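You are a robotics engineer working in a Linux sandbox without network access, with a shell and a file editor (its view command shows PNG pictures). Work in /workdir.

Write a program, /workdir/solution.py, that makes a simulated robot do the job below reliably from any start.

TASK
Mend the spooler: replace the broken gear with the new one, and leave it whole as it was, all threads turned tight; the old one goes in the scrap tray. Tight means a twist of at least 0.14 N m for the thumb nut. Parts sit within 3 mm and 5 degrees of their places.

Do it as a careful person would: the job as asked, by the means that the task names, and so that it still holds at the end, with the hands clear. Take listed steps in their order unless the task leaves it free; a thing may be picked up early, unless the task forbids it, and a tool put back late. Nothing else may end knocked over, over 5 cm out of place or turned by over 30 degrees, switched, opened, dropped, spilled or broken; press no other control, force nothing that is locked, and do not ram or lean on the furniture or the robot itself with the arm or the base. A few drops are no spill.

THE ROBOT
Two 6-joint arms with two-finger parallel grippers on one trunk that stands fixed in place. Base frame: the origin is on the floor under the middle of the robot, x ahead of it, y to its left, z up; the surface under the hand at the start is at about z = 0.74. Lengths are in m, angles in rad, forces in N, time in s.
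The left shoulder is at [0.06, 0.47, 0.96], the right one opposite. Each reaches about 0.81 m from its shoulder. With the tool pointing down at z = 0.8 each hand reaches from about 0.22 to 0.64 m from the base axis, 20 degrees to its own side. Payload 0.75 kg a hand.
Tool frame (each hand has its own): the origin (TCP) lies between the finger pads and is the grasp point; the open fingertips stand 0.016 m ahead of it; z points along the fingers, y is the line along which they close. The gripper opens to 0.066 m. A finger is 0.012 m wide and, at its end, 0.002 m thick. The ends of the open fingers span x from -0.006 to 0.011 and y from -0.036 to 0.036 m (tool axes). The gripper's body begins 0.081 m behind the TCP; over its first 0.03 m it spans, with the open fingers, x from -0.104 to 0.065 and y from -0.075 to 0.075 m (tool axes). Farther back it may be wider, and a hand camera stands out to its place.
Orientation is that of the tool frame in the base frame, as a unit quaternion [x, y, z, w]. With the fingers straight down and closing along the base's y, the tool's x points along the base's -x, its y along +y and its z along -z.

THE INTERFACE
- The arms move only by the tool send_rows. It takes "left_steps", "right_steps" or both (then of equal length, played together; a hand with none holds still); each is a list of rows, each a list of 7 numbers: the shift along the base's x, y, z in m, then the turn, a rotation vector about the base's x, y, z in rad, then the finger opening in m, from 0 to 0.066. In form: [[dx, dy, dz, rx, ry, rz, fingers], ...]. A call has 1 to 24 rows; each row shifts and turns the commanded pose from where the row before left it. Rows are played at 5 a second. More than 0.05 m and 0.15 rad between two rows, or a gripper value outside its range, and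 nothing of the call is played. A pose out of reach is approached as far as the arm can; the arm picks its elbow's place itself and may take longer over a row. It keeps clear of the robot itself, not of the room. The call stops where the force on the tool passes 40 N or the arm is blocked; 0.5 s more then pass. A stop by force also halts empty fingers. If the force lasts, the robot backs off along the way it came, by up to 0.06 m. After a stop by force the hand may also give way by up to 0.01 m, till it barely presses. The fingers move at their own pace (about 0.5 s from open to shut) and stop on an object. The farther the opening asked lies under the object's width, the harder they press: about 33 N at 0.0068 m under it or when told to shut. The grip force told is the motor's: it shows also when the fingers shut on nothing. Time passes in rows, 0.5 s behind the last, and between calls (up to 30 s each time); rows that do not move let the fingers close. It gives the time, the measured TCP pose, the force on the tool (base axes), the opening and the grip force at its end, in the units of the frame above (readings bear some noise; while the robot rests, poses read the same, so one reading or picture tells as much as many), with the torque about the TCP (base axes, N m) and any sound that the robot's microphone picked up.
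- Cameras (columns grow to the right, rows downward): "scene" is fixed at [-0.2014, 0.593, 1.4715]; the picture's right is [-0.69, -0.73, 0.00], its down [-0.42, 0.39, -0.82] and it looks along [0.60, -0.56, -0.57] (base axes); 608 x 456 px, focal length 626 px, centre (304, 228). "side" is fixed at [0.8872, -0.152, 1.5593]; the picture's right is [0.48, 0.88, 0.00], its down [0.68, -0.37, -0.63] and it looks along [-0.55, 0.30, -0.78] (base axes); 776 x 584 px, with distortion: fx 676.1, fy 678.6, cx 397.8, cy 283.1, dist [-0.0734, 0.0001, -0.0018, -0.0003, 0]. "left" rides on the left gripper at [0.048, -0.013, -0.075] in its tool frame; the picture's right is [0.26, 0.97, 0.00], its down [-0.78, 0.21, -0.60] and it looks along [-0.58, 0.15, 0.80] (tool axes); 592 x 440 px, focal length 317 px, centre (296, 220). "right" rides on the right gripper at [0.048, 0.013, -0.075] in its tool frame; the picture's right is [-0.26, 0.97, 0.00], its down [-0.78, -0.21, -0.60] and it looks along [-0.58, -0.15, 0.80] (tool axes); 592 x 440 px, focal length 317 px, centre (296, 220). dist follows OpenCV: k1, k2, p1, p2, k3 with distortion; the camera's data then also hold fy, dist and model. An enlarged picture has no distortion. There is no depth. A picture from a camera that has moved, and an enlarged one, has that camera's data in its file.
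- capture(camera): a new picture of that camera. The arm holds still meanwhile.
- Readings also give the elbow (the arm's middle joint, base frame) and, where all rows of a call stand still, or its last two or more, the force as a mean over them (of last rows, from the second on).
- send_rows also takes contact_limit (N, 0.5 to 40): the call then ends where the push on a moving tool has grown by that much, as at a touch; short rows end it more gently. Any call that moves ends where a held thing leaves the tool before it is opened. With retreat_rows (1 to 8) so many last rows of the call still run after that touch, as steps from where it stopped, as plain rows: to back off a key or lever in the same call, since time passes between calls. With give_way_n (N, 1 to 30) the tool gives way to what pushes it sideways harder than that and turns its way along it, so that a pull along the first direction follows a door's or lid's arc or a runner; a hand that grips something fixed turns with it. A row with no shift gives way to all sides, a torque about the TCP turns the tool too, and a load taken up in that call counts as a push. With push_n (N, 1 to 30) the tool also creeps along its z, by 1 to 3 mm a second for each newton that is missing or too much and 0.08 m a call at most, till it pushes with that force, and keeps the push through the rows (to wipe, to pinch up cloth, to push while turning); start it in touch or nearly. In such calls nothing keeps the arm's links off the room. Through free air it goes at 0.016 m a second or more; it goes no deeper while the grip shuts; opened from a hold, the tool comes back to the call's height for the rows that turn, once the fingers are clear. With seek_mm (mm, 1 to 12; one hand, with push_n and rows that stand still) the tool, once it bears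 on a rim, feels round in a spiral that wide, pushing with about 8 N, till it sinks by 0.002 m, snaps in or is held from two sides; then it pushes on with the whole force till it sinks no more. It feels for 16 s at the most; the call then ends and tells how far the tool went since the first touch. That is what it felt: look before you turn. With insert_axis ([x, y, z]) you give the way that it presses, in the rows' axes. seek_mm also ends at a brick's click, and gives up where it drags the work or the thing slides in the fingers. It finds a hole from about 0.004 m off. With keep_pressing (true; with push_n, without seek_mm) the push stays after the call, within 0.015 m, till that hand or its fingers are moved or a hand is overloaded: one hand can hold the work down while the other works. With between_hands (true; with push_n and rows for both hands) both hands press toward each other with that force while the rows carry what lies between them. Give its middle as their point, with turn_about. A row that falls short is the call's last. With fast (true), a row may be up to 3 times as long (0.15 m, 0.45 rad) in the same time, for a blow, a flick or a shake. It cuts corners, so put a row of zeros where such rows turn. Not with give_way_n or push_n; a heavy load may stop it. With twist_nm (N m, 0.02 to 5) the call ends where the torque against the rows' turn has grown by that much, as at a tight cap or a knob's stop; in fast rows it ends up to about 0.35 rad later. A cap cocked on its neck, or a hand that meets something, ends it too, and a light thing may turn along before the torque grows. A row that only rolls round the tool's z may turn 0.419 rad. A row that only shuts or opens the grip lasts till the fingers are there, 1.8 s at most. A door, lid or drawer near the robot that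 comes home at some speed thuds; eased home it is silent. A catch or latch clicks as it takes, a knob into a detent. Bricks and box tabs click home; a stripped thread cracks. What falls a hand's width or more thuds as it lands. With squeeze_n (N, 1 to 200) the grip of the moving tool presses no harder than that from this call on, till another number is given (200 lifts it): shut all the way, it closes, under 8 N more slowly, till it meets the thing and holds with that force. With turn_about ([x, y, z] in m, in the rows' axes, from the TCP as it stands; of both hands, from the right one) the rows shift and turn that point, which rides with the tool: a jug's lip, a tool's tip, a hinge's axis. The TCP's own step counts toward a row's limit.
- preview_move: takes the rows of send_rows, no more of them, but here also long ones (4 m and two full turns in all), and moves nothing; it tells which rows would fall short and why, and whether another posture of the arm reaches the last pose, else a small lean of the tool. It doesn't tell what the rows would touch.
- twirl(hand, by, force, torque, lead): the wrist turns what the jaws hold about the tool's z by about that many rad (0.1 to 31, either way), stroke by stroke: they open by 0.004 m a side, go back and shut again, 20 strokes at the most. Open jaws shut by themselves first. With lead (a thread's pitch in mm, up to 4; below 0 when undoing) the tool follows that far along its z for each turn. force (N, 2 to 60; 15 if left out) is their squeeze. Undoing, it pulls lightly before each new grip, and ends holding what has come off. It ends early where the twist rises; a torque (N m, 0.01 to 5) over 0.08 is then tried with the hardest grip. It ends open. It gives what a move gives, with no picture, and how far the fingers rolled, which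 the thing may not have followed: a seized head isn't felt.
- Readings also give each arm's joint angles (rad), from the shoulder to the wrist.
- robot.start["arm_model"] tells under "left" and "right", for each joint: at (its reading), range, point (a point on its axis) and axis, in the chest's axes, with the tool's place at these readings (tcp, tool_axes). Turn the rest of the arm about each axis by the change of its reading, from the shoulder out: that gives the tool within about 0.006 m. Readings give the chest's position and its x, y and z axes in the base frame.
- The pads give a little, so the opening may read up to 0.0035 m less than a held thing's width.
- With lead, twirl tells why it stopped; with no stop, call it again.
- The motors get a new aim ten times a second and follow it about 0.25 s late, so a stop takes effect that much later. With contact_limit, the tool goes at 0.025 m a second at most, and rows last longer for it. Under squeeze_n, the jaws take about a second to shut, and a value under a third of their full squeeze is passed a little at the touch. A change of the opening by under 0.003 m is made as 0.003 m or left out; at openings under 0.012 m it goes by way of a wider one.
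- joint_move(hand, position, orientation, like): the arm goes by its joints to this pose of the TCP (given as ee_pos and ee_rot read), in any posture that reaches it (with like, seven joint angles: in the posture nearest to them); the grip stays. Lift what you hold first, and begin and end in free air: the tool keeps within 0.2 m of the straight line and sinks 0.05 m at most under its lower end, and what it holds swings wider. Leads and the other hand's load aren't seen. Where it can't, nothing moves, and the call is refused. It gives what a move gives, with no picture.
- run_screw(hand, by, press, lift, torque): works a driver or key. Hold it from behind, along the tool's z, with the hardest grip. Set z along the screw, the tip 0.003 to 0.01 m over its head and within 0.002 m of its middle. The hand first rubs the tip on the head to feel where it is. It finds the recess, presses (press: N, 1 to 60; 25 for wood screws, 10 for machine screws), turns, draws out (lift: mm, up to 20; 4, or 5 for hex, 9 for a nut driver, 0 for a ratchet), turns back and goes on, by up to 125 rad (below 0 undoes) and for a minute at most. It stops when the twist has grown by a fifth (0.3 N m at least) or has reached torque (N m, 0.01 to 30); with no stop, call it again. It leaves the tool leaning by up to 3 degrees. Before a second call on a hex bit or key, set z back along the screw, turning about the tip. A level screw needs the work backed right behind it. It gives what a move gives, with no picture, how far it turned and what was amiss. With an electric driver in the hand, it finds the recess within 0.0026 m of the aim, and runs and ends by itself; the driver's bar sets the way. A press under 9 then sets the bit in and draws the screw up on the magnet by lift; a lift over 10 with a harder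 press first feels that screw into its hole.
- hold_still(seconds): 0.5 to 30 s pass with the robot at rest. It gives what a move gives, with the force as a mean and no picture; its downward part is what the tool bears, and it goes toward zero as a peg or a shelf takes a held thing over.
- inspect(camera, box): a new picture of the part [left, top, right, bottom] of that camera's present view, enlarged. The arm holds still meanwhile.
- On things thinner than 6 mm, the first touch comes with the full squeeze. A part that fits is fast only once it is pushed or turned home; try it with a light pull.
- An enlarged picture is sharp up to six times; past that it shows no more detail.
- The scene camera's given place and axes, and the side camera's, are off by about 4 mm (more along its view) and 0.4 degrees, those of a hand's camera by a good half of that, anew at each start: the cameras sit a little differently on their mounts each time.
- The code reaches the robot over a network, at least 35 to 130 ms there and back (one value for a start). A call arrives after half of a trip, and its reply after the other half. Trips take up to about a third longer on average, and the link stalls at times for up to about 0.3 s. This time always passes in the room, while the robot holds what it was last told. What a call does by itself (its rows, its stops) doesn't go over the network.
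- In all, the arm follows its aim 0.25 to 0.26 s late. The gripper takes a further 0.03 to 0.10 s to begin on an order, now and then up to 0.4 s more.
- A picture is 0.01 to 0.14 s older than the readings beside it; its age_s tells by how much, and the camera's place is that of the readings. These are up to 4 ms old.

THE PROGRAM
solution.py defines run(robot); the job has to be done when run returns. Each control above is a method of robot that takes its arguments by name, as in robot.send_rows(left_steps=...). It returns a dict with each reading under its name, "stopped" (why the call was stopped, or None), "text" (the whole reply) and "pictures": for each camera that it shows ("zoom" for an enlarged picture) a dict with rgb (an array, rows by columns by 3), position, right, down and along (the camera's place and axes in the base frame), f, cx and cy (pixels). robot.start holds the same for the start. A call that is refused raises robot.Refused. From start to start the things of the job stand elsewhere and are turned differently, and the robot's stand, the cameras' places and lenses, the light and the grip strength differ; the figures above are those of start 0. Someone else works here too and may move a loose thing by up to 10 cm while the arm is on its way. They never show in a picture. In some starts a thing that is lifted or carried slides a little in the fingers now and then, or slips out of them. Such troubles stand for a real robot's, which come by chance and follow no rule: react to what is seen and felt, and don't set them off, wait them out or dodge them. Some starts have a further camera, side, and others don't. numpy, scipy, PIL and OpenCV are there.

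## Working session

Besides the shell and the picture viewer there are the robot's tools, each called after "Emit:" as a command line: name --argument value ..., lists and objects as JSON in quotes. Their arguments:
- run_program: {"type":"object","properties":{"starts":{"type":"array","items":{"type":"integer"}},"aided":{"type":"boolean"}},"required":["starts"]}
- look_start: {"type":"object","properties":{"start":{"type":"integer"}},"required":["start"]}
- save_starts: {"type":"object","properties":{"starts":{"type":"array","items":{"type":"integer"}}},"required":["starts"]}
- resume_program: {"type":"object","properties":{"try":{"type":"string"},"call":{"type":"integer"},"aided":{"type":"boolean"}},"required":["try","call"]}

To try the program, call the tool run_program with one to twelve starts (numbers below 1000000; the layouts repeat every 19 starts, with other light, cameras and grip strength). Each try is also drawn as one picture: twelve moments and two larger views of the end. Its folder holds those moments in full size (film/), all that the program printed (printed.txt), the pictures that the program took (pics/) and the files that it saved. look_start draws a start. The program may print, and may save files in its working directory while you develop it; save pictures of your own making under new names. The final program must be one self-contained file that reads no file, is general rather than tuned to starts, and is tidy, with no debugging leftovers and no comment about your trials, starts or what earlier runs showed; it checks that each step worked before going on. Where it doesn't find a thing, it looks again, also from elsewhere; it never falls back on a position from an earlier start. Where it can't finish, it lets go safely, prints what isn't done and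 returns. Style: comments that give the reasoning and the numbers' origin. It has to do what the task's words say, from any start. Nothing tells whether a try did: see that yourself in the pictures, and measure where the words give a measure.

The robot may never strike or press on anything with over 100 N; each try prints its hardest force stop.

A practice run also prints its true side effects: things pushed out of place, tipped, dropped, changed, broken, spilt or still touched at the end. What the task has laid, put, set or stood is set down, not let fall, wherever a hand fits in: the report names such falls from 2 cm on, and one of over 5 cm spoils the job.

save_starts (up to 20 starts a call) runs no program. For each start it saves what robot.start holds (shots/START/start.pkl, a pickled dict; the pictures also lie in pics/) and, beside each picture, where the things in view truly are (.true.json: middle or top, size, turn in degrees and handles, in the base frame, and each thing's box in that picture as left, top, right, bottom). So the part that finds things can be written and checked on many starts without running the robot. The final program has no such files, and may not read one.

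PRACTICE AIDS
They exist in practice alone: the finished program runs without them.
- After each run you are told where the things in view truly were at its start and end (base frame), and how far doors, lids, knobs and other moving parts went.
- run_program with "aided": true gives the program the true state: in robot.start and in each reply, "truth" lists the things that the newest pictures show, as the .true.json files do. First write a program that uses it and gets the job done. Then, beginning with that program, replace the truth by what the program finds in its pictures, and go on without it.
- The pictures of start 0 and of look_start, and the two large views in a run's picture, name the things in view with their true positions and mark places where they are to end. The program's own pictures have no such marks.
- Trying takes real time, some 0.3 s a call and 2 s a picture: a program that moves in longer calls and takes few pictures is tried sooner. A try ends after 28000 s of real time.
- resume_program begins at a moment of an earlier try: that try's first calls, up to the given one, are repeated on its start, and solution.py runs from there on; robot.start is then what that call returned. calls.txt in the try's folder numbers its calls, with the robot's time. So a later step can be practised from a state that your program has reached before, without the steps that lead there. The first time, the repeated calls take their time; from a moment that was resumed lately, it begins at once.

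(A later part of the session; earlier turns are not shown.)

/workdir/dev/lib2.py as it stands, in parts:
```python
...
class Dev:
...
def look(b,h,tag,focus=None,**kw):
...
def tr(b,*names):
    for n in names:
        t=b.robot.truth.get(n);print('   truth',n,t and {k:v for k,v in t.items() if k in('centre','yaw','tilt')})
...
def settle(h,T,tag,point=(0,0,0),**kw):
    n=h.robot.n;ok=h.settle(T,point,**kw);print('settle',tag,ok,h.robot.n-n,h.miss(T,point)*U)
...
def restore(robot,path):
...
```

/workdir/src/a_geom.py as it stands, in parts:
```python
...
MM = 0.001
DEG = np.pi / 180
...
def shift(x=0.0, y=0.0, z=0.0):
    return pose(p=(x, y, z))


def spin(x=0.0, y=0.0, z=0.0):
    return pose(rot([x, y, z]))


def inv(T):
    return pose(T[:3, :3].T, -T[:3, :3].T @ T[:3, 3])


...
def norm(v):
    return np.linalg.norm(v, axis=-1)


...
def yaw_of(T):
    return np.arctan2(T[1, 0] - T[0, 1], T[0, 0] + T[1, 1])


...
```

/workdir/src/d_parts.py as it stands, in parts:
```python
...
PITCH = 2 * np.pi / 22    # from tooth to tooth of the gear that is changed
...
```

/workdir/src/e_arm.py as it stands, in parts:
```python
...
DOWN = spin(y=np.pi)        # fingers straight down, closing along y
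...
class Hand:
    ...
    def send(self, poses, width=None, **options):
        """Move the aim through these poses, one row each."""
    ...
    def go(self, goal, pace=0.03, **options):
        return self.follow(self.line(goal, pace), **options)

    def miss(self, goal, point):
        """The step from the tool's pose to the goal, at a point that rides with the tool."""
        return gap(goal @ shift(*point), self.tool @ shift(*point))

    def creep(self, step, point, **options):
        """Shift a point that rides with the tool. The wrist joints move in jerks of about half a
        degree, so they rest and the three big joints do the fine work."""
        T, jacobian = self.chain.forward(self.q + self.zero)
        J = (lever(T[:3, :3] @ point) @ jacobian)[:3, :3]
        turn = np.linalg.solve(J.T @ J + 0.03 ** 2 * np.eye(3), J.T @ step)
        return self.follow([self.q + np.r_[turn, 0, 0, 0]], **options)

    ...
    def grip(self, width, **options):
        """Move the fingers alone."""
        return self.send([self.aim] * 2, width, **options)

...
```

```bash
cd /workdir; cat src/e_arm.py src/f_bench.py
```

```text
# ---------------------------------------------------------------- the arms

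DOWN = spin(y=np.pi)        # fingers straight down, closing along y
OPEN = 0.066
JOINTS = [0, 1, 3, 4, 5, 6]  # the readings list a seventh joint that never moves


class Chain:
    """The kinematics of one arm, from the robot's own description of it."""

    def __init__(self, model, chest):
        self.rest = np.array(model["at"])[JOINTS]
        self.low, self.high = np.array(model["range"])[JOINTS].T
        self.axes = unit(np.array(model["axis"])[JOINTS]) @ chest[:3, :3].T
        self.points = apply(chest, np.array(model["point"])[JOINTS])
        self.tool = chest @ pose(rot(rotvec(np.array(model["tool_axes"]).T)), model["tcp"])

    def forward(self, q):
        """The tool's pose at these joint angles, and how each joint nudges it."""
        T, axes, points = np.eye(4), np.zeros((6, 3)), np.zeros((6, 3))
        for i, (axis, point) in enumerate(zip(self.axes, self.points)):
            axes[i], points[i] = T[:3, :3] @ axis, T[:3, :3] @ point + T[:3, 3]
            R = rot(axis * (q[i] - self.rest[i]))
            T = T @ pose(R, point - R @ point)
        T = T @ self.tool
        return T, np.c_[np.cross(axes, T[:3, 3] - points), axes].T

    def inverse(self, T, q):
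        """Joint angles for the pose T, starting from q. Beyond reach the tool leans."""
        scale = np.array([1, 1, 1, 0.05, 0.05, 0.05])
        for _ in range(40):
            now, jacobian = self.forward(q)
            J = jacobian * scale[:, None]
            step = np.linalg.solve(J.T @ J + 1e-6 * np.eye(6), J.T @ (gap(T, now) * scale))
            q = q + step * min(1, 0.3 / max(abs(step).max(), 1e-9))
            if abs(step).max() < 1e-5:
                break
        return q


class Hand:
    """One arm. Poses given to it and by it are true ones: the readings, corrected by the joint
    offsets (zero) and the small rest (local) that its camera has shown."""

    # Half the dead band that friction gives each joint (rad), measured by stepping to and fro.
    PLAY = np.array([2.5, 13.0, 4.0, 2.0, 2.0, 2.0]) * 1e-3
    SAG = np.array([0.0, 4.0, 12.0, 0.0, -2.0, 0.0]) * 1e-3

    def __init__(self, robot, side):
        self.robot, self.side = robot, side
        start = robot.start
        chest = pose(np.array(start["chest axes"]).T, start["chest position"])
        self.chain = Chain(start["arm_model"][side], chest)
        self.shoulder = self.chain.points[1]
        self.q = self.chain.rest
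        self.zero, self.local = np.zeros(6), np.zeros(6)
        # The motors' aim is not told, so it is tracked: aim = joint + bias + a lead within PLAY.
        # At rest the arm hangs below its aim by SAG; an aim near plumb is taken to be plumb.
        self.aim = self.chain.forward(self.q - self.SAG)[0]
        if norm(gap(self.aim, DOWN)[3:]) < 1.5 * DEG:
            self.aim[:3, :3] = DOWN[:3, :3]
        self.bias = self.aimed() - self.q
        self.told_mount = inv(self.chain.tool) @ View(start["pictures"][side]).camera
        self.mount = self.told_mount    # the camera's true pose in the tool frame
        self.order = OPEN               # the opening last asked for
        self.held, self.short = None, False
        self.note(start)

    def note(self, reply):
        """Take in the readings. The joints are rounded coarsely, the position finely: merge them."""
        side = self.side
        q = np.array(reply[side + "_joint angles"])[JOINTS]
        read = pose(Rotation.from_quat(reply[side + "_ee_rot"]).as_matrix(), reply[side + "_ee_pos"])
        self.q = self.merged(q, read, 0.7e-3)
        self.width = reply[side + "_grip_width"]
        self.twist = np.array(reply[side + "_wrist_torque"]) @ read[:3, 2]
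        self.force = np.array(reply.get(side + "_mean force", reply[side + "_ft_force"]))

    def merged(self, q, read, roughness):
        now, jacobian = self.chain.forward(q)
        weight = 0.7e-3 / np.repeat([0.05 * MM, roughness], 3)
        J = jacobian * weight[:, None]
        return q + np.linalg.solve(J.T @ J + np.eye(6), J.T @ (gap(read, now) * weight))

    @property
    def tool(self):
        return nudged(self.chain.forward(self.q + self.zero)[0], self.local)

    @property
    def camera(self):
        return self.tool @ self.mount

    def angles(self, T, near=None):
        near = self.q if near is None else near
        return self.chain.inverse(nudged(T, -self.local), near + self.zero) - self.zero

    def aimed(self):
        return self.chain.inverse(self.aim, self.q)

    def send(self, poses, width=None, **options):
        """Move the aim through these poses, one row each."""
        self.order = self.order if width is None else float(np.clip(width, 0, OPEN))
        for k in range(0, len(poses), 24):
            part = [self.aim] + poses[k:k + 24]
            rows = [[*map(float, gap(b, a)), self.order] for a, b in zip(part, part[1:])]
            reply = self.robot.send_rows(**{self.side + "_steps": rows}, **options)
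            self.note(reply)
            self.aim = part[-1]
            self.short = "out of reach" in reply["text"]
            if reply["stopped"] or self.short or "push_n" in options:
                # The robot has put the aim where the tool is; the aim's axis stays the row's.
                row = re.search(r"row (\d+)", reply["stopped"] or "")
                axis = part[min(int(row[1]), len(rows)) if row else -1][:3, 2]
                self.aim = self.chain.forward(self.q + self.bias)[0]
                self.aim[:3, :3] = swing(self.aim[:3, 2], axis) @ self.aim[:3, :3]
                break
        return reply

    def follow(self, path, rest=0, pressing=False, **options):
        """Play a list of joint angles, leading every joint through its dead band."""
        begin = last = self.q
        lead = np.clip(self.aimed() - self.q - self.bias, -self.PLAY, self.PLAY)
        poses = []
        for q in path:
            moving = abs(q - last) > 0.3e-3
            lead = np.where(moving, np.sign(q - last) * self.PLAY, lead)
            last = np.where(moving, q, last)
            poses.append(self.chain.forward(q + self.bias + lead)[0])
        reply = self.send(poses + poses[-1:] * rest, **options)
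        if not (pressing or reply["stopped"] or self.short):
            # A joint that did not budge has more dead band than thought: push it on next time.
            stuck = abs(self.q - begin) < 0.3 * abs(last - begin)
            ahead = self.aimed() - self.q
            lead = np.clip(ahead - self.bias, -self.PLAY, self.PLAY)
            self.bias = np.clip(ahead - lead * np.where(stuck, 0.7, 1.0), -0.05, 0.05)
        return reply

    def roll(self, angle, step=0.4, **options):
        """Turn about the fingers' axis; positive is clockwise as seen from above."""
        count = int(np.ceil(abs(angle) / step))
        return self.send([self.aim @ spin(z=angle * (k + 1) / count) for k in range(count)], **options)

    def line(self, goal, pace=0.03):
        start, q, path = self.tool, self.q, []
        step = gap(goal, start)
        count = int(np.ceil(max(norm(step[:3]) / pace, norm(step[3:]) / 0.1, 1)))
        for k in range(1, count + 1):
            q = self.angles(nudged(start, step * k / count), q)
            path.append(q)
        return path

    def go(self, goal, pace=0.03, **options):
        return self.follow(self.line(goal, pace), **options)

    def miss(self, goal, point):
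        """The step from the tool's pose to the goal, at a point that rides with the tool."""
        return gap(goal @ shift(*point), self.tool @ shift(*point))

    def creep(self, step, point, **options):
        """Shift a point that rides with the tool. The wrist joints move in jerks of about half a
        degree, so they rest and the three big joints do the fine work."""
        T, jacobian = self.chain.forward(self.q + self.zero)
        J = (lever(T[:3, :3] @ point) @ jacobian)[:3, :3]
        turn = np.linalg.solve(J.T @ J + 0.03 ** 2 * np.eye(3), J.T @ step)
        return self.follow([self.q + np.r_[turn, 0, 0, 0]], **options)

    def settle(self, goal, point=(0, 0, 0), across=0.6 * MM, height=1.5 * MM, turn=0.8 * DEG, tries=8):
        """Correct till the point is where the goal puts it."""
        for _ in range(tries):
            miss = self.miss(goal, point)
            askew = norm(miss[3:]) > turn
            if norm(miss[:2]) < across and abs(miss[2]) < height and not askew:
                return True
            if askew or norm(miss[:3]) > 4 * MM:
                self.go(goal)
            else:
                self.creep(miss[:3], point)
        return False

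    def grip(self, width, **options):
        """Move the fingers alone."""
        return self.send([self.aim] * 2, width, **options)

    def picture(self, box=None):
        if box is None:
            view = View(self.robot.capture(camera=self.side)["pictures"][self.side])
            self.q = self.merged(self.q, view.camera @ inv(self.told_mount), 0.15e-3)
            return view
        return View(self.robot.inspect(camera=self.side, box=box)["pictures"]["zoom"],
                    592 / (box[2] - box[0]))


def facing(point, heading, lean=0.0):
    """A tool pose with a level closing line. The camera looks toward the heading, and the
    fingers lean that way."""
    return shift(*point) @ spin(z=heading) @ spin(y=-lean) @ DOWN


# ---------------------------------------------------------------- what is known of the bench

# How far a thing may be from its noted pose: along and about x, y, z (mm, degrees).
HINGED = (0.15, 0.15, 0.15, 0.3, 0.3, 2)     # the two gears that stay
SEATED = (0.3, 0.3, 0.4, 0.6, 0.6, 3)        # a bore has about 0.3 mm of play
LYING = (4, 4, 0.3, 0.4, 0.4, 6)
FREE = (4, 4, 4, 4, 4, 6)
HELD = (2, 0.5, 2, 1, 4, 3)                  # in the tool's axes: the pads fix y, and little else


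def doubt_from(slack, axes):
    return doubt_of(np.multiply(slack[:3], MM), np.multiply(slack[3:], DEG), axes)


class Thing:
    """T is its pose in the bench frame, or None while it is lost or held."""

    def __init__(self, name, mesh, seat=None, slack=SEATED, **traits):
        self.name, self.mesh, self.seat, self.T, self.slack = name, mesh, seat, seat, slack
        self.middle = (mesh.low + mesh.high) / 2
        self.radius = norm(mesh.high - mesh.low) / 2
        self.grip = None    # its pose in the tool frame while it is held
        self.__dict__.update(traits)


class Bench:
    """The spooler's pose B, the things round it, and the hands' errors. A Kalman filter holds
    B and, for each hand, six joint offsets and a small rest that fades as the hand moves on."""

    REST = np.repeat([0.6 * MM, 0.2 * DEG], 3) ** 2

    def __init__(self, robot):
        self.robot = robot
        self.hands = [Hand(robot, "left"), Hand(robot, "right")]
        self.B = shift(z=0.74)
        self.P = np.zeros((30, 30))
        self.P[:6, :6] = np.diag(np.array([0.02, 0.02, 0.004, 0.1 * DEG, 0.1 * DEG, 2 * DEG]) ** 2)
        for hand, slot in zip(self.hands, (6, 18)):
            hand.joint_slots, hand.rest_slots = slice(slot, slot + 6), slice(slot + 6, slot + 12)
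            hand.looked_from = hand.tool
            # The task tells of 2 to 6 degrees at the fingertips, but only some millimetres.
            J = hand.chain.forward(hand.q)[1][:3]
            self.P[hand.joint_slots, hand.joint_slots] = np.linalg.inv(
                np.diag((np.array([1, 1, 1.5, 3, 3, 3]) * DEG) ** -2) + J.T @ J / (5 * MM) ** 2)
            self.P[hand.rest_slots, hand.rest_slots] = np.diag(self.REST)

        stubs = np.where(np.isin(np.arange(22), [20, 21, 0, 1, 9, 10, 11, 12, 13]), -1.3, 2.05)
        axle = shift(z=16 * MM)
        self.plate = Thing("spooler", plate(), np.eye(4))
        self.wheels = [Thing("crank gear", wheel(36, 10), shift(y=CRANK_Y * MM) @ axle, HINGED),
                       Thing("spindle gear", wheel(16, 8), shift(y=SPINDLE_Y * MM) @ axle, HINGED)]
        self.old = Thing("broken gear", idler("grey", stubs), axle)
        self.new = Thing("new gear", idler("orange"), axle, LYING)
        self.cover = Thing("cover", cover(), shift(z=30 * MM))
        self.nut = Thing("thumb nut", nut(), shift(z=36 * MM))
        self.crank = Thing("crank", crank(), shift(0, CRANK_Y * MM, 38 * MM))
        self.cone = Thing("cone", cone(), shift(0, SPINDLE_Y * MM, 38 * MM))
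        self.tray = Thing("scrap tray", tray(), None, LYING)
        self.new.T = None
        self.things = [*self.wheels, self.old, self.new, self.cover, self.nut, self.crank, self.cone, self.tray]

    def place(self, thing):
        """A thing's pose in the base frame."""
        return self.B @ thing.T

    @staticmethod
    def own_fingers(hand):
        return [(fingers(hand.width) + knuckles(hand.width)).moved(inv(hand.mount))]

    @staticmethod
    def find_mount(hand):
        """Each camera sits a few mm off its told place; its own fingers show by how much."""
        view, T = hand.picture(), inv(hand.mount)
        guess = Guess(fingers(hand.width), inv(hand.told_mount), doubt_of(3 * MM, 0.3 * DEG), start=T)
        fit([view], [guess], [knuckles(hand.width).moved(T)], -T[:3, 2], (16, 8, 4, 2, 2))
        hand.mount = inv(guess.T)
        return guess.support > 0.5

    def expectation(self, hand):
        """How the filter's state nudges the spooler's pose in this hand's camera."""
        moved, rest = gap(hand.tool, hand.looked_from), hand.rest_slots
        keep = np.exp(-norm(moved[:3]) / 0.1 - norm(moved[3:]) / 0.8)
        hand.looked_from, hand.local = hand.tool, hand.local * keep
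        self.P[rest] *= keep
        self.P[:, rest] *= keep
        self.P[rest, rest] += np.diag(self.REST) * (1 - 0.9 * keep ** 2)
        H = np.zeros((6, 30))
        H[:, :6] = np.kron(np.eye(2), hand.camera[:3, :3].T)
        H[:, rest] = -H[:, :6] @ lever(self.B[:3, 3] - hand.tool[:3, 3])
        H[:, hand.joint_slots] = H[:, rest] @ hand.chain.forward(hand.q + hand.zero)[1]
        return H

    def learn(self, H, guess):
        S = H @ self.P @ H.T
        gain = self.P @ H.T @ np.linalg.inv(S)
        step = gain @ gap(guess.T, guess.prior)
        self.P -= gain @ (S - guess.covariance) @ gain.T
        self.B = nudged(self.B, step[:6])
        for hand in self.hands:
            hand.zero = hand.zero + step[hand.joint_slots]
            hand.local = hand.local + step[hand.rest_slots]

    def look(self, hand, focus=None, reach=0):
        """Take a picture, and an enlarged one of the thing in focus; fit all that should show."""
        views = [hand.picture()]
        H = self.expectation(hand)
        T0, around = inv(hand.camera) @ self.B, self.own_fingers(hand)
        guesses = {self.plate: Guess(self.plate.mesh, T0, np.linalg.inv(H @ self.P @ H.T))}
        for thing in self.things:
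            if thing is hand.held:
                T = inv(hand.mount)
                guesses[thing] = Guess(thing.mesh, T @ thing.grip, doubt_from(HELD, T[:3, :3]))
            elif thing.T is not None:
                guesses[thing] = Guess(thing.mesh, T0 @ thing.T, doubt_from(thing.slack, T0[:3, :3]), True)
        if focus is not None and focus.radius < 0.035:
            middle = apply(guesses[focus].T, focus.middle)
            half = np.array([1.35, 1]) * (focus.radius + 4 * MM) / middle[2] * views[0].f
            centre = np.clip(views[0].project(middle), half, views[0].size - half)
            views.append(hand.picture([int(v) for v in (*(centre - half), *(centre + half))]))
        fit(views, list(guesses.values()), around, T0[:3, 2], (10, 6, 4, 2, 2) if reach else (6, 3, 2))
        self.learn(H, guesses[self.plate])
        T0 = guesses[self.plate].T
        for thing, guess in guesses.items():
            if guess.support > 0.25 and guess.count > 20 and thing is not self.plate:
                if thing is hand.held:
                    thing.grip = hand.mount @ guess.T
                elif thing.slack in (LYING, FREE):
                    thing.T = inv(T0) @ guess.T
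        return views, guesses
```

```bash
cd /workdir; cat dev/lib2.py dev/exp7.py dev/build.sh dev/dv.py dev/sh.py
```

```text
import pickle,time,glob
np.set_printoptions(precision=2,suppress=True,linewidth=220)
U=np.array([1e3,1e3,1e3,57.3,57.3,57.3])
class Dev:
    def __init__(s,robot): s.r=robot;s.n=0;s.start=robot.start;s.Refused=robot.Refused;s.truth={t['name']:t for t in robot.start.get('truth',[])}
    def __getattr__(s,k):
        f=getattr(s.r,k)
        def g(**kw):
            s.n+=1;r=f(**kw)
            s.truth.update({t['name']:t for t in r.get('truth',[])})
            if "out of reach" in r.get("text",""): print("   [%d] short:"%s.n,re.search("out of reach.*",r["text"])[0][:150])
            if r.get('stopped'): print('   [%d] stopped:'%s.n,r['stopped'][:90])
            return r
        return g
def drawfit(view,guesses,gamma=0.8,text=''):
    im=np.ascontiguousarray(np.uint8(255*(view.rgb[...,::-1]/255.)**gamma))
    for g in guesses:
        for o in g.outlines:
            if o.view is not view: continue
            _,px,_=o.placed(g.T)
            w=o.misses(g.T,1.5*view.blur)[1] if hasattr(o,'found') else np.ones(len(px))
            for p,v in list(zip(px,w))[::2]:
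                cv2.circle(im,tuple(np.int32(p*16)),12,(0,255,0) if v>0.4 else (255,0,255),-1,cv2.LINE_AA,4)
    cv2.putText(im,text,(5,im.shape[0]-8),0,.55,(0,255,255),2)
    return im
def look(b,h,tag,focus=None,**kw):
    V,G=b.look(h,focus,**kw);n=b.robot.n
    p=G[b.plate]
    print('[%d] look'%n,tag,'plate %.2f/%d'%(p.support,p.count),gap(p.T,p.prior)*U,'|',' '.join('%s %.2f/%d'%(t.name.split()[0],g.support,g.count) for t,g in G.items() if g.shown>20 and t is not b.plate))
    if focus is not None:
        g=G[focus];R=np.kron(np.eye(2),(h.mount if h.held is focus else inv(p.T))[:3,:3])
        print('      focus',focus.name,R@gap(g.T,g.prior if h.held is focus else p.T@inv(p.prior)@g.prior)*U,'sd',np.sqrt(np.diag(R@g.covariance@R.T))*U)
    for k,v in enumerate(V): cv2.imwrite('f%04d_%d.jpg'%(n,k),drawfit(v,G.values(),text=f'{n} {tag}'))
    return V,G
def tr(b,*names):
    for n in names:
        t=b.robot.truth.get(n);print('   truth',n,t and {k:v for k,v in t.items() if k in('centre','yaw','tilt')})
def up(T,z): return shift(0,0,z)@T
def settle(h,T,tag,point=(0,0,0),**kw):
    n=h.robot.n;ok=h.settle(T,point,**kw);print('settle',tag,ok,h.robot.n-n,h.miss(T,point)*U)
def mark(b,name):
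    H=[{a:(v.__dict__ if a=='chain' else v.name if a=='held' and v else v) for a,v in h.__dict__.items() if a!='robot'} for h in b.hands]
    pickle.dump((b.robot.n,b.B,b.P,H,[(t.T,t.grip,t.slack) for t in b.things]),open(f'mark_{name}.pkl','wb'));print('MARK',name,'call',b.robot.n)
def blank(robot):
    st=pickle.load(open('/workdir/shots/8/start.pkl','rb'));robot.start,keep=st,robot.start;b=Bench(robot);robot.start=keep;return b
def restore(robot,path):
    b=blank(robot);robot.n,b.B,b.P,H,TT=pickle.load(open(path,'rb'))
    for t,v in zip(b.things,TT): t.T,t.grip,t.slack=v
    for h,d in zip(b.hands,H):
        for a,v in d.items():
            if a=='chain': h.chain.__dict__.update(v)
            elif a=='held' and v: h.held=[t for t in b.things if t.name==v][0]
            else: setattr(h,a,v)
    return b
def restore_old(robot,path):
    b=blank(robot);robot.n,d,H=pickle.load(open(path,'rb'));b.B=d['B'];b.P=d['P']
    for h in b.hands:
        for a,v in H[h.side].items():
            if a=='chain': h.chain.__dict__.update(v)
            elif a!='robot': setattr(h,a,v)
    return b
def pick(b,h,t,grasp,opening,tag):
    """grasp(): tool pose in base frame"""
    G=grasp();h.go(up(G,.12-(G[2,3]-.74)+.02),width=.066);h.go(up(G,.045),rest=1);look(b,h,tag+' far',t,reach=1)
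    G=grasp();h.go(up(G,.018),width=opening);settle(h,up(G,.018),tag+' near',across=1*MM);look(b,h,tag+' near',t)
    G=grasp();h.go(G,pace=.006);settle(h,G,tag,across=1*MM,height=.8*MM)
    h.grip(0);print('grip',h.width,h.miss(G,(0,0,0))*U,h.force)
    t.grip=inv(h.tool)@b.place(t);t.T=None;h.held=t
    h.go(up(h.tool,.03),pace=.006);look(b,h,tag+' lifted',t);print('   in hand',t.grip[:3,3]*1e3,rotvec(t.grip[:3,:3]@DOWN[:3,:3])/DEG)
def run(robot):
    robot=Dev(robot);b=restore_old(robot,'/workdir/runs/014_start8/mark_bare.pkl');h=b.hands[0]
    def put(t,x,y,yaw,tilt=0): t.T=shift(x-.37,y-.064,0)@spin(z=yaw*DEG);t.slack=LYING
    put(b.new,.225,.051,-61+90+8);put(b.nut,.279,.108,0);put(b.cover,.392,.340,0);put(b.cone,.261,-.035,0);put(b.tray,.249,.304,25);b.old.T=None
    b.crank.T=shift(-.09,.110+.0108,0)@spin(x=-18*DEG)@shift(y=-.0108);b.crank.slack=FREE
    look(b,h,'start')
    t=b.new
    def grasp():
        T=b.place(t);hd=-180*DEG+wrap(yaw_of(T),PITCH)
        return facing(apply(T,[0,0,.018]),hd)@shift(x=-.003)
    pick(b,h,t,grasp,.060,'new')
    h.go(up(h.tool,.06))
    goal=lambda z:b.B@shift(z=z)@spin(z=round((-90*DEG-(yaw_of(inv(t.grip)@DOWN)))/PITCH)*PITCH)@inv(t.grip)
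    h.go(goal(.08));h.go(goal(.05));look(b,h,'over',t);settle(h,goal(.049),'over',t.grip[:3,3]);look(b,h,'over',t)
    mark(b,'gear')
    pt=t.grip[:3,3]
    for off in ((0,0),(1,0),(0,1.5),(-2,0)):
        O=shift(off[0]*MM,off[1]*MM,0)
        settle(h,O@goal(.034),'hover',pt);look(b,h,'hover',t);pt=t.grip[:3,3];settle(h,O@goal(.033),'hover',pt)
        for z in (30,27,24,21,18,15,12):
            h.go(O@goal(z*MM),pressing=True);print(off,z,-h.miss(goal(.016),pt)*U,h.force,h.width)
        look(b,h,'down',t);tr(b,'new gear')
        h.go(goal(.036),pace=.005,pressing=True)
#!/bin/bash
# usage: build.sh files...  -> solution.py
cd /workdir; cat "$@" > solution.py; python3 -c "import ast;ast.parse(open('solution.py').read())"
import sys,glob,pickle,time
sys.path.insert(0,'/workdir/dev')
for f in sorted(glob.glob('/workdir/src/*.py')):
    exec(compile(open(f).read(),f,'exec'))
from plot import panel,grid
np.set_printoptions(precision=2,suppress=True,linewidth=200)
U=np.array([1e3,1e3,1e3,57.3,57.3,57.3])
def drawfit(view,guesses,scale=1,gamma=0.8,text=''):
    im=np.uint8(255*(view.rgb[...,::-1]/255.)**gamma)
    if scale!=1: im=cv2.resize(im,None,fx=scale,fy=scale,interpolation=cv2.INTER_CUBIC)
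    im=np.ascontiguousarray(im)
    for g in guesses:
        for o in g.outlines:
            if o.view is not view: continue
            _,px,_=o.placed(g.T)
            w=o.misses(g.T,1.5*view.blur)[1] if hasattr(o,'found') else np.ones(len(px))
            for p,v in zip(px,w):
                cv2.circle(im,tuple(np.int32(((p+.5)*scale-.5)*16)),13,(0,255,0) if v>0.4 else (255,0,255),-1,cv2.LINE_AA,4)
    cv2.putText(im,text,(5,im.shape[0]-8),0,.55,(0,255,255),2)
    return im
def ld(pat): return pickle.load(open(sorted(glob.glob('/workdir/'+pat))[-1],'rb'))
import sys,glob,cv2
from plot import grid
run=sorted(glob.glob('/workdir/runs/'+sys.argv[1]+'*'))[-1]
fs=sorted(glob.glob(run+'/f*.jpg'))
if len(sys.argv)>2:
    lo,hi=int(sys.argv[2]),int(sys.argv[3]);fs=[f for f in fs if lo<=int(f.split('/')[-1][1:5])<=hi]
fs=fs[:12]
grid([cv2.imread(f) for f in fs],3 if len(fs)<=9 else 4,'/tmp/v.png');print(len(fs))
```

```bash
cd /workdir; cat dev/exp5.py | head -60; cat dev/exp4.py; cat dev/plot.py; ls runs; ls runs/020_start8 | head -50; cat runs/020_start8/calls.txt | sed -n 270,330p | cut -c1-200; cat runs/020_start8/printed.txt | tail -70
```

```text
def run(robot):
    robot=Dev(robot);rig=restore(robot,'/workdir/runs/013_start8/mark_undone.pkl');h=rig.hands['left'];P=lambda x,y,z:apply(rig.B,np.array([x,y,z])*MM)
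    base=m_base(P0)
    h.go(facing(P(0,0,100),-50*DEG));h.go(facing(P(0,0,100),-50*DEG),rest=1);rig.look(h,base,'nut held');rig.zoom(h,apply(h.tool,[0,0,.012]),.05,'nut held z')
    D=facing(P(-90,40,13.5),-60*DEG);h.go(up(D,.086));setdown(rig,h,D,'nut');h.grip(.035);h.go(up(D,.04),pace=.01);rig.keep(h,h.picture(),'nut down');tr(rig,'thumb nut')
    rig.zoom(h,P(-90,40,6),.05,'nut down z')
    h.go(up(D,.10),width=.05)
    G=facing(P(0,14,46.5),-90*DEG);h.go(up(G,.07));h.go(up(G,.03));settle(h,up(G,.03),'pre cover');rig.look(h,base,'pre cover');rig.zoom(h,P(0,0,38),.04,'stud z')
    G=facing(P(0,14,46.5),-90*DEG);h.go(G,pace=.01);settle(h,G,'cover');rig.look(h,base,'at cover')
    G=facing(P(0,14,46.5),-90*DEG);settle(h,G,'cover')
    h.grip(0);print('grip',h.width,gap(h.tool,G)*U,h.force);G=h.tool
    for z in (.004,.008,.012,.018,.03):
        h.go(up(G,z),pace=.003,pressing=True);print('lift',z,gap(h.tool,G)*U,h.force,h.width);rig.keep(h,h.picture(),f'cover {z}');tr(rig,'gear cover','crank gear','spindle gear')
    D=facing(P(20,290,16.5),-90*DEG);h.go(up(G,.05));h.go(up(D,.08));rig.keep(h,h.picture(),'cover carried');setdown(rig,h,D,'cover');h.grip(.05);h.go(up(D,.08),pace=.02,width=.066);rig.keep(h,h.picture(),'cover down');tr(rig,'gear cover')
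    h.go(facing(P(20,290,120),0));rig.keep(h,h.picture(),'cover down2')
    h.go(facing(P(0,290,150),-45*DEG));rig.keep(h,h.picture(),'cover down3')
    rig.mark('cover')
    G=facing(P(0,0,16.5+17.5),-90*DEG);h.go(up(G,.1));h.go(up(G,.035));settle(h,up(G,.035),'pre old');rig.look(h,base,'pre old');rig.zoom(h,P(0,0,28),.07,'old z')
    G=facing(P(0,0,16.5+17.5),-90*DEG);h.go(G,pace=.01);settle(h,G,'old');rig.look(h,base,'at old')
    h.grip(0);print('grip',h.width,gap(h.tool,G)*U,h.force);G=h.tool
    for z in (.004,.008,.012,.02,.035):
        h.go(up(G,z),pace=.003,pressing=True);print('lift',z,gap(h.tool,G)*U,h.force,h.width);rig.keep(h,h.picture(),f'old {z}');tr(rig,'broken gear')
    t=robot.truth['scrap tray']['centre'];D=facing([t[0],t[1],.744+.018],-66*DEG);h.go(up(G,.09));h.go(up(D,.10));setdown(rig,h,D,'old');h.grip(.055);h.go(up(D,.08),pace=.02);rig.keep(h,h.picture(),'old down');tr(rig,'broken gear')
    h.go(up(D,.13),width=.066)
    for k,(p,hd,ln) in enumerate([((0,15,120),0,0),((0,-10,90),-45,0),((0,20,80),-90,10),((-20,15,60),0,35),((0,15,130),-130,0),((0,60,90),-20,0),((0,60,70),-90,35)]):
        h.go(facing(P(*p),hd*DEG,ln*DEG),rest=1);rig.look(h,base,f'bare{k}')
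        for y in (-45,0,70): rig.zoom(h,P(0,y,30),.09 if y else .06,f'bare{k} z{y}')
    h.go(facing(P(0,0,120),-60*DEG))
    rig.mark('bare')
def run(robot):
    robot=Dev(robot);rig,h=begin(robot);P=lambda x,y,z:apply(rig.B,np.array([x,y,z])*MM)
    M=m_all(P0);base=m_base(P0)
    crank=m_crank(P0).moved(shift(0,.058,.038));nut=m_nut(P0).moved(shift(0,0,.036))
    hd=radial(h,P(0,-38,0))
    G=facing(P(0,-38,126),hd);h.go(up(G,.04),width=.05);settle(h,up(G,.04),'pre cone');rig.look(h,M,'pre cone')
    G=facing(P(0,-38,126),hd);h.go(G,pace=.01);settle(h,G,'cone')
    h.grip(0);h.go(up(G,.04),pace=.005)
    D=facing(P(-110,-100,126-38),hd);h.go(up(D,.078));setdown(rig,h,D,'cone');h.grip(.05);h.go(up(D,.05),pace=.01)
    h.go(up(D,.10));G=facing(P(0,58,44+16),-90*DEG)
    h.go(up(G,.13));h.go(up(G,.06),width=.045);settle(h,up(G,.06),'pre crank');rig.look(h,base+crank+nut,'pre crank')
    G=facing(P(0,58,44+16),-90*DEG);h.go(G,pace=.01);settle(h,G,'crank')
    h.grip(0);h.go(up(G,.04),pace=.005)
    D=facing(P(-90,110,60-38),-90*DEG);h.go(up(D,.078));setdown(rig,h,D,'crank');h.grip(.045);h.go(up(D,.12),pace=.02)
    hd=-130*DEG
    G=facing(P(0,0,55),hd);h.go(up(G,.08),width=.034);h.go(up(G,.025),width=.034);settle(h,up(G,.025),'pre nut');rig.look(h,base+nut,'pre nut')
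    G=facing(P(0,0,55),hd);h.go(G,pace=.01);settle(h,G,'nut');rig.look(h,base+nut,'at nut')
    G=facing(P(0,0,55),hd);settle(h,G,'nut')
    rig.mark('nut')
    def st(tag,r): print(tag,'%.1f'%r['time_s'],gap(h.tool,G)*U,'F',h.force,'tw %.3f'%h.twist,'w',h.width,r['left_grasp_force'],'lag6 %.3f'%(h.aimed()-h.q)[5])
    st('grip',h.grip(0))
    for k in range(8): st('step',h.roll(-.04))
    st('roll',h.roll(-np.pi+.32))
    for k in range(14):
        z0=h.tool[2,3];a=h.aim
        if k>=9:
            st('pull',h.go(up(h.tool,.004),pressing=True))
            if h.tool[2,3]-z0>.0025: print('off');break
            st('back',h.send([a]))
        st('open',h.grip(.03));st('ret',h.roll(np.pi));rig.keep(h,h.picture(),f'tw{k}');tr(rig,'thumb nut')
        st('grip',h.grip(0));st('roll',h.roll(-np.pi))
    h.go(up(h.tool,.02),pace=.005);rig.keep(h,h.picture(),f'off');tr(rig,'thumb nut')
    rig.mark('undone')
import numpy as np,cv2
def panel(series,title='',W=500,H=320):
    im=np.full((H,W,3),255,np.uint8)
    xs=np.concatenate([s[0] for s in series]);ys=np.concatenate([s[1] for s in series])
    x0,x1,y0,y1=xs.min(),xs.max(),ys.min(),ys.max()
    if x1==x0:x1+=1
    if y1==y0:y1+=1
    cols=[(200,0,0),(0,0,220),(0,150,0),(150,0,150),(0,140,200),(0,0,0)]
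    f=lambda x,y:(int(45+(x-x0)/(x1-x0)*(W-55)),int(H-25-(y-y0)/(y1-y0)*(H-45)))
    for t in np.linspace(0,1,5):
        x=x0+t*(x1-x0);y=y0+t*(y1-y0)
        cv2.line(im,f(x,y0),f(x,y1),(220,220,220));cv2.line(im,f(x0,y),f(x1,y),(220,220,220))
        cv2.putText(im,f'{x:.3g}',(f(x,y0)[0]-15,H-8),0,0.4,(0,0,0));cv2.putText(im,f'{y:.3g}',(2,f(x0,y)[1]+4),0,0.4,(0,0,0))
    for s,c in zip(series,cols*5):
        P=[f(x,y) for x,y in zip(s[0],s[1])]
        if len(s)<3:
            for p,q in zip(P,P[1:]): cv2.line(im,p,q,c,1,cv2.LINE_AA)
        for p in P: cv2.circle(im,p,2,c,-1)
    cv2.putText(im,title,(50,14),0,0.5,(0,0,0))
    return im
def grid(ims,n,fn=None):
    h=max(i.shape[0] for i in ims);w=max(i.shape[1] for i in ims)
    G=np.full((h*((len(ims)+n-1)//n),w*n,3),255,np.uint8)
    for k,i in enumerate(ims): G[(k//n)*h:(k//n)*h+i.shape[0],(k%n)*w:(k%n)*w+i.shape[1]]=i
    if fn: cv2.imwrite(fn,G)
    return G
002_start3
003_start0
004_start1
004_start13
005_start1
006_start1
006_start20
007_start8
008_start1
008_start14
008_start15
008_start4
009_start16
009_start2
009_start27
009_start31
009_start4
009_start8
010_start16
010_start4
010_start8
011_start8
012_start8
013_start8
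014_start8
015_start1
015_start3
016_start1
016_start3
017_start8
018_start8
019_start0
020_start8
calls.txt
f0275_0.jpg
f0279_0.jpg
f0279_1.jpg
f0284_0.jpg
f0284_1.jpg
f0291_0.jpg
f0291_1.jpg
f0296_0.jpg
f0296_1.jpg
f0306_0.jpg
f0306_1.jpg
f0310_0.jpg
f0310_1.jpg
f0321_0.jpg
f0321_1.jpg
f0329_0.jpg
f0329_1.jpg
f0339_0.jpg
f0339_1.jpg
f0344_0.jpg
f0344_1.jpg
f0361_0.jpg
f0361_1.jpg
f0368_0.jpg
f0368_1.jpg
f0379_0.jpg
f0379_1.jpg
film
film.png
mark_gear.pkl
pics
printed.txt
solution.py
270 298.7 s capture
271 298.9 s inspect
272 299.1 s inspect
273 299.2 s inspect
274 301.6 s send_rows
275 301.8 s capture
276 306.7 s send_rows
277 308.1 s send_rows
278 308.2 s capture
279 308.4 s inspect
280 309.3 s send_rows
281 310.1 s send_rows
282 311.1 s send_rows
283 311.2 s capture
284 311.4 s inspect
285 312.9 s send_rows
286 313.7 s send_rows
287 314.5 s send_rows
288 316.2 s send_rows
289 318.1 s send_rows
290 318.1 s capture
291 318.3 s inspect
292 319.4 s send_rows
293 322.8 s send_rows
294 323.8 s send_rows
295 323.9 s capture
296 324.1 s inspect
297 325.1 s send_rows
298 325.9 s send_rows
299 326.7 s send_rows
300 327.5 s send_rows
301 328.3 s send_rows
302 329.1 s send_rows
303 329.9 s send_rows
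304 330.8 s send_rows
305 330.9 s capture
306 331.0 s inspect
307 332.0 s send_rows
308 332.8 s send_rows
309 332.9 s capture
310 333.0 s inspect
311 334.0 s send_rows
312 335.0 s send_rows
313 335.9 s send_rows
314 336.7 s send_rows
315 337.5 s send_rows
316 338.3 s send_rows
317 339.2 s send_rows
318 340.0 s send_rows
319 340.8 s send_rows
320 340.9 s capture
321 341.1 s inspect
322 342.3 s send_rows
323 343.1 s send_rows
324 343.9 s send_rows
325 344.9 s send_rows
326 345.7 s send_rows
327 346.6 s send_rows
328 346.7 s capture
329 346.8 s inspect
330 347.8 s send_rows
settle new near True 2 [-0.53  0.23  0.55 -0.38  0.04  0.26]
[284] look new near plate 0.00/0 [ 0.07 -0.01  0.03  0.    0.07  0.05] | new 0.52/668 cone 0.34/136
      focus new gear [-0.27  0.16 -0.11 -0.03 -0.03  0.13] sd [0.1  0.06 0.18 0.27 0.27 0.11]
settle new True 2 [ 0.33 -0.79  0.5   0.16 -0.03 -0.02]
grip 0.042 [ 0.4  -1.28  0.57 -0.    0.01  0.04] [-0.45  0.44  6.16]
[291] look new lifted plate 0.00/0 [ 0.    0.06 -0.09  0.    0.04  0.03] | new 0.57/649 cone 0.35/133
      focus new gear [-1.   -1.26 -0.01  0.14 -0.1   0.44] sd [0.09 0.06 0.15 0.28 0.25 0.1 ]
   in hand [ 2.19  0.13 17.42] [ -0.6    0.01 147.67]
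[296] look over plate 0.60/450 [-0.09 -0.2   0.84 -0.04 -0.03 -0.07] | crank 0.54/452 spindle 0.64/208 new 0.53/604
      focus new gear [ 0.32 -0.12 -0.52  0.17  0.15  0.06] sd [0.09 0.06 0.14 0.28 0.29 0.11]
settle over False 8 [ 0.74 -0.28  0.18 -0.16 -0.14  0.02]
[306] look over plate 0.62/485 [ 0.03 -0.03 -0.03 -0.01  0.01 -0.  ] | crank 0.56/514 spindle 0.69/254 new 0.53/602
      focus new gear [-0.01 -0.01 -0.02  0.07 -0.06  0.04] sd [0.09 0.06 0.14 0.28 0.3  0.11]
MARK gear call 306
settle hover True 2 [ 0.01  0.17  0.49  0.01 -0.11 -0.07]
[310] look hover plate 0.65/421 [-0.08  0.01  0.32 -0.03 -0.    0.02] | crank 0.60/623 spindle 0.66/501 new 0.52/596
      focus new gear [ 0.04 -0.02 -0.07  0.04  0.04 -0.02] sd [0.09 0.06 0.14 0.28 0.29 0.11]
settle hover True 2 [-0.02 -0.54  0.54 -0.3  -0.28 -0.1 ]
(0, 0) 30 [ 1.14 -0.8  15.66 -0.11 -0.18 -0.22] [ 0.9 -0.3 -0.4] 0.042
(0, 0) 27 [ 1.25 -1.29 14.45 -0.34 -0.33 -0.29] [-0.1  0.8 11.1] 0.042
(0, 0) 24 [ 1.41 -1.75 14.43 -0.53 -0.34 -0.16] [-1.6  1.9 12. ] 0.042
(0, 0) 21 [ 1.51 -1.87 14.42 -0.58 -0.37 -0.16] [-2.4  2.4 12.8] 0.042
(0, 0) 18 [ 1.44 -1.91 14.51 -0.6  -0.39 -0.17] [-4.3  6.  16.5] 0.042
(0, 0) 15 [ 1.53 -2.   14.42 -0.62 -0.4  -0.17] [-7.3  8.9 21. ] 0.042
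(0, 0) 12 [ 1.64 -2.37 14.02 -0.75 -0.52  0.01] [-7.  10.4 23.4] 0.042
[321] look down plate 0.65/386 [ 0.03 -0.09  0.4  -0.01 -0.01 -0.  ] | crank 0.60/581 spindle 0.65/501 new 0.54/610
      focus new gear [ 0.28 -0.09 -0.34  0.36  1.1   0.43] sd [0.09 0.06 0.14 0.27 0.28 0.11]
   truth new gear {'centre': [0.372, 0.062, 0.776], 'yaw': 16.0, 'tilt': 1}
settle hover True 5 [-0.25 -0.24  1.21 -0.01  0.08  0.39]
[329] look hover plate 0.66/402 [ 0.11  0.13 -0.33  0.    0.01  0.  ] | crank 0.60/612 spindle 0.66/513 new 0.54/608
      focus new gear [ 0.03  0.01 -0.11  0.11 -0.01  0.09] sd [0.09 0.06 0.14 0.27 0.28 0.11]
settle hover True 1 [-0.06 -0.45  0.88  0.01 -0.03  0.34]
(1, 0) 30 [ 1.49 -0.72 14.53  0.02 -0.08  0.16] [-1.7  3.2  1.6] 0.042
(1, 0) 27 [ 1.85 -1.17 14.4  -0.16 -0.01  0.05] [-1.6  2.3 10.2] 0.042
(1, 0) 24 [ 1.85 -1.17 14.39 -0.17 -0.01  0.02] [-3.5  5.  13.6] 0.042
(1, 0) 21 [ 1.98 -1.3  14.3  -0.2  -0.09  0.  ] [-4.7  8.  19.2] 0.042
(1, 0) 18 [ 1.98 -1.54 14.   -0.29 -0.15  0.16] [-7.2  8.9 22.5] 0.042
(1, 0) 15 [ 1.92 -1.84 13.69 -0.39 -0.15  0.26] [-8.9 10.6 25.1] 0.042
(1, 0) 12 [ 1.73 -2.92 12.08 -0.54 -0.28  0.31] [-8.9 11.1 25. ] 0.042
[339] look down plate 0.65/366 [ 0.07  0.05  0.42 -0.02 -0.02 -0.01] | crank 0.61/605 spindle 0.66/505 new 0.55/616
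      focus new gear [ 0.92 -0.03 -2.04  0.25  1.17  1.57] sd [0.09 0.06 0.13 0.26 0.26 0.11]
   truth new gear {'centre': [0.372, 0.062, 0.776], 'yaw': 15.0, 'tilt': 1}
settle hover True 2 [-0.05  0.29 -0.43 -0.47 -0.23 -0.17]
[344] look hover plate 0.64/404 [-0.08 -0.17 -0.21  0.02 -0.   -0.  ] | crank 0.60/645 spindle 0.65/482 new 0.52/587
      focus new gear [ 0.16  0.02 -0.37  0.17  0.03  0.36] sd [0.09 0.06 0.14 0.26 0.27 0.11]
settle hover False 8 [ 0.83 -0.54  0.44 -0.06 -0.11  0.28]
(0, 1.5) 30 [ 0.97  0.61 16.86 -0.31 -0.38  0.03] [-0.8 -0.2  0. ] 0.0418
(0, 1.5) 27 [ 0.71  0.82 14.52 -0.4  -0.06  0.26] [-1.6  2.2  2.6] 0.0418
(0, 1.5) 24 [ 1.21  0.27 14.49 -0.54 -0.18  0.26] [-2.4  3.9  6.9] 0.0418
(0, 1.5) 21 [ 1.96 -0.2  14.3  -0.68 -0.36 -0.01] [-3.7  4.8 13.3] 0.0418
(0, 1.5) 18 [ 2.08 -0.32 14.31 -0.67 -0.38 -0.12] [-4.8  6.3 17.9] 0.0418
(0, 1.5) 15 [ 2.15 -0.54 14.19 -0.75 -0.37 -0.09] [-7.   7.3 22.1] 0.0418
(0, 1.5) 12 [ 2.02 -1.28 13.75 -0.71 -0.66  0.4 ] [-7.3  9.2 22.3] 0.0418
[361] look down plate 0.63/370 [-0.01  0.01  0.24  0.01 -0.02  0.  ] | crank 0.62/648 spindle 0.68/502 new 0.55/609
      focus new gear [ 0.43 -0.07 -0.66  1.    0.67  1.16] sd [0.08 0.06 0.13 0.25 0.26 0.1 ]
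   truth new gear {'centre': [0.373, 0.064, 0.776], 'yaw': 16.0, 'tilt': 0}
settle hover True 4 [ 0.27  0.15  0.44 -0.28 -0.15  0.14]
[368] look hover plate 0.63/402 [-0.08  0.15 -0.33  0.01  0.01  0.  ] | crank 0.63/728 spindle 0.66/465 new 0.54/609
      focus new gear [ 0.07  0.03 -0.12  0.04  0.12  0.19] sd [0.09 0.06 0.13 0.25 0.27 0.1 ]
settle hover True 2 [-0.45  0.28 -1.08 -0.4  -0.09  0.35]
(-2, 0) 30 [-1.12  0.04 15.83 -0.03  0.01 -0.07] [-0.1 -1.5  1.5] 0.0418
(-2, 0) 27 [-0.87  0.28 13.22 -0.1  -0.02 -0.05] [ 0.5 -0.2  1.6] 0.0418
(-2, 0) 24 [-1.09  0.2  10.03 -0.02 -0.02  0.04] [ 0.4 -0.9  0.9] 0.0418
(-2, 0) 21 [-1.06 -0.01  6.34 -0.03 -0.03  0.03] [1.4 0.5 1.5] 0.0418
(-2, 0) 18 [-1.26 -0.04  4.42 -0.02 -0.02  0.02] [0.2 0.1 1.2] 0.0418
(-2, 0) 15 [-0.93 -0.31  2.86 -0.05 -0.05  0.02] [0.6 2.3 6. ] 0.0418
(-2, 0) 12 [-0.93 -0.32  2.75 -0.07 -0.07  0.02] [-2.4  3.8 11. ] 0.0418
[379] look down plate 0.66/341 [-0.23 -0.02  0.21 -0.02  0.05  0.04] | crank 0.71/997 spindle 0.68/614 new 0.58/602
      focus new gear [-0.05  0.02  0.02  0.   -0.04  0.04] sd [0.09 0.06 0.13 0.25 0.24 0.09]
   truth new gear {'centre': [0.37, 0.064, 0.765], 'yaw': 16.0, 'tilt': 0}
```

View /workdir/start0/pics/000_side.png

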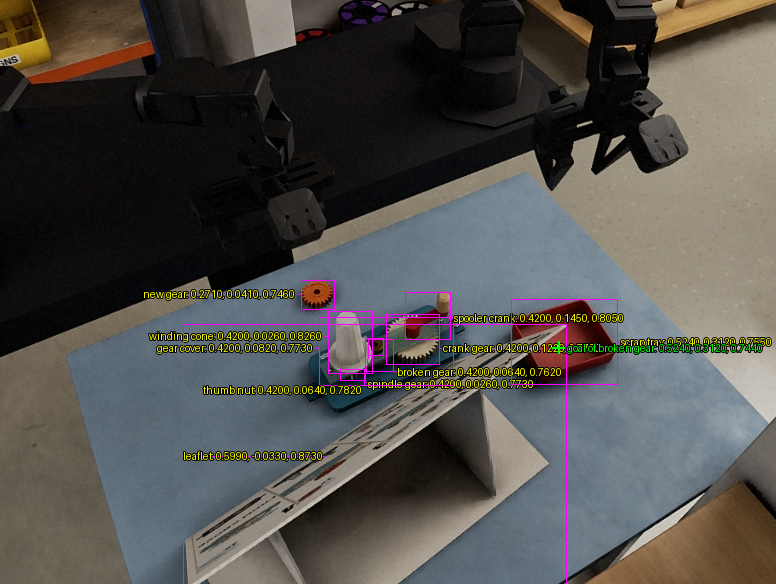

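```bash
cd /workdir; cat > dev/exp9.py <<'E'
def run(robot):
    robot=Dev(robot);b=restore(robot,'/workdir/runs/020_start8/mark_gear.pkl');h=b.hands[0];t=b.new
    goal=lambda z:b.B@shift(z=z)@spin(z=round((-90*DEG-(yaw_of(inv(t.grip)@DOWN)))/PITCH)*PITCH)@inv(t.grip)
    pt=t.grip[:3,3]
    for k,step in enumerate((2,2,3,3,1.5,1.5)):
        h.go(goal(.040));
        if k%2==0: look(b,h,'hover',t);pt=t.grip[:3,3]
        G=goal(.016);print('--- step',step)
        still=0
        for i in range(30):
            m=h.miss(G,pt);z0=m[2];q0=h.q.copy()
            high=-m[2]-.0142   # above the rim
            dz=-step*MM
            if 0<high<step*MM+1*MM and norm(m[:2])>.7*MM: dz=0
            free=high>step*MM+1*MM or dz==0
            h.creep(np.r_[m[:2],dz],pt,pressing=not free)
            m=h.miss(G,pt);print('  ',dz*1e3,-m*U,'dq',(h.q-q0)*1e3,'F',h.force)
            still=still+1 if dz and m[2]-z0<.3*MM else 0
            if still>=2 or -m[2]<.006: break
        h.go(goal(.040),pace=.005,pressing=True)
    for off in ((2.5,0),(0,-2.5),(-2,2)):
        O=shift(off[0]*MM,off[1]*MM,0)
        look(b,h,'hover',t);pt=t.grip[:3,3];G=goal(.016)
        settle(h,O@goal(.033),'hover',pt)
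        r=h.send([h.aim]*3,push_n=4,seek_mm=5);print(r['text'][:600]);print(-h.miss(G,pt)*U)
        look(b,h,'down',t);tr(b,'new gear')
        h.go(goal(.040),pace=.005,pressing=True)
E
dev/build.sh src/*.py dev/lib2.py dev/exp9.py
```

```text
(no output)
```

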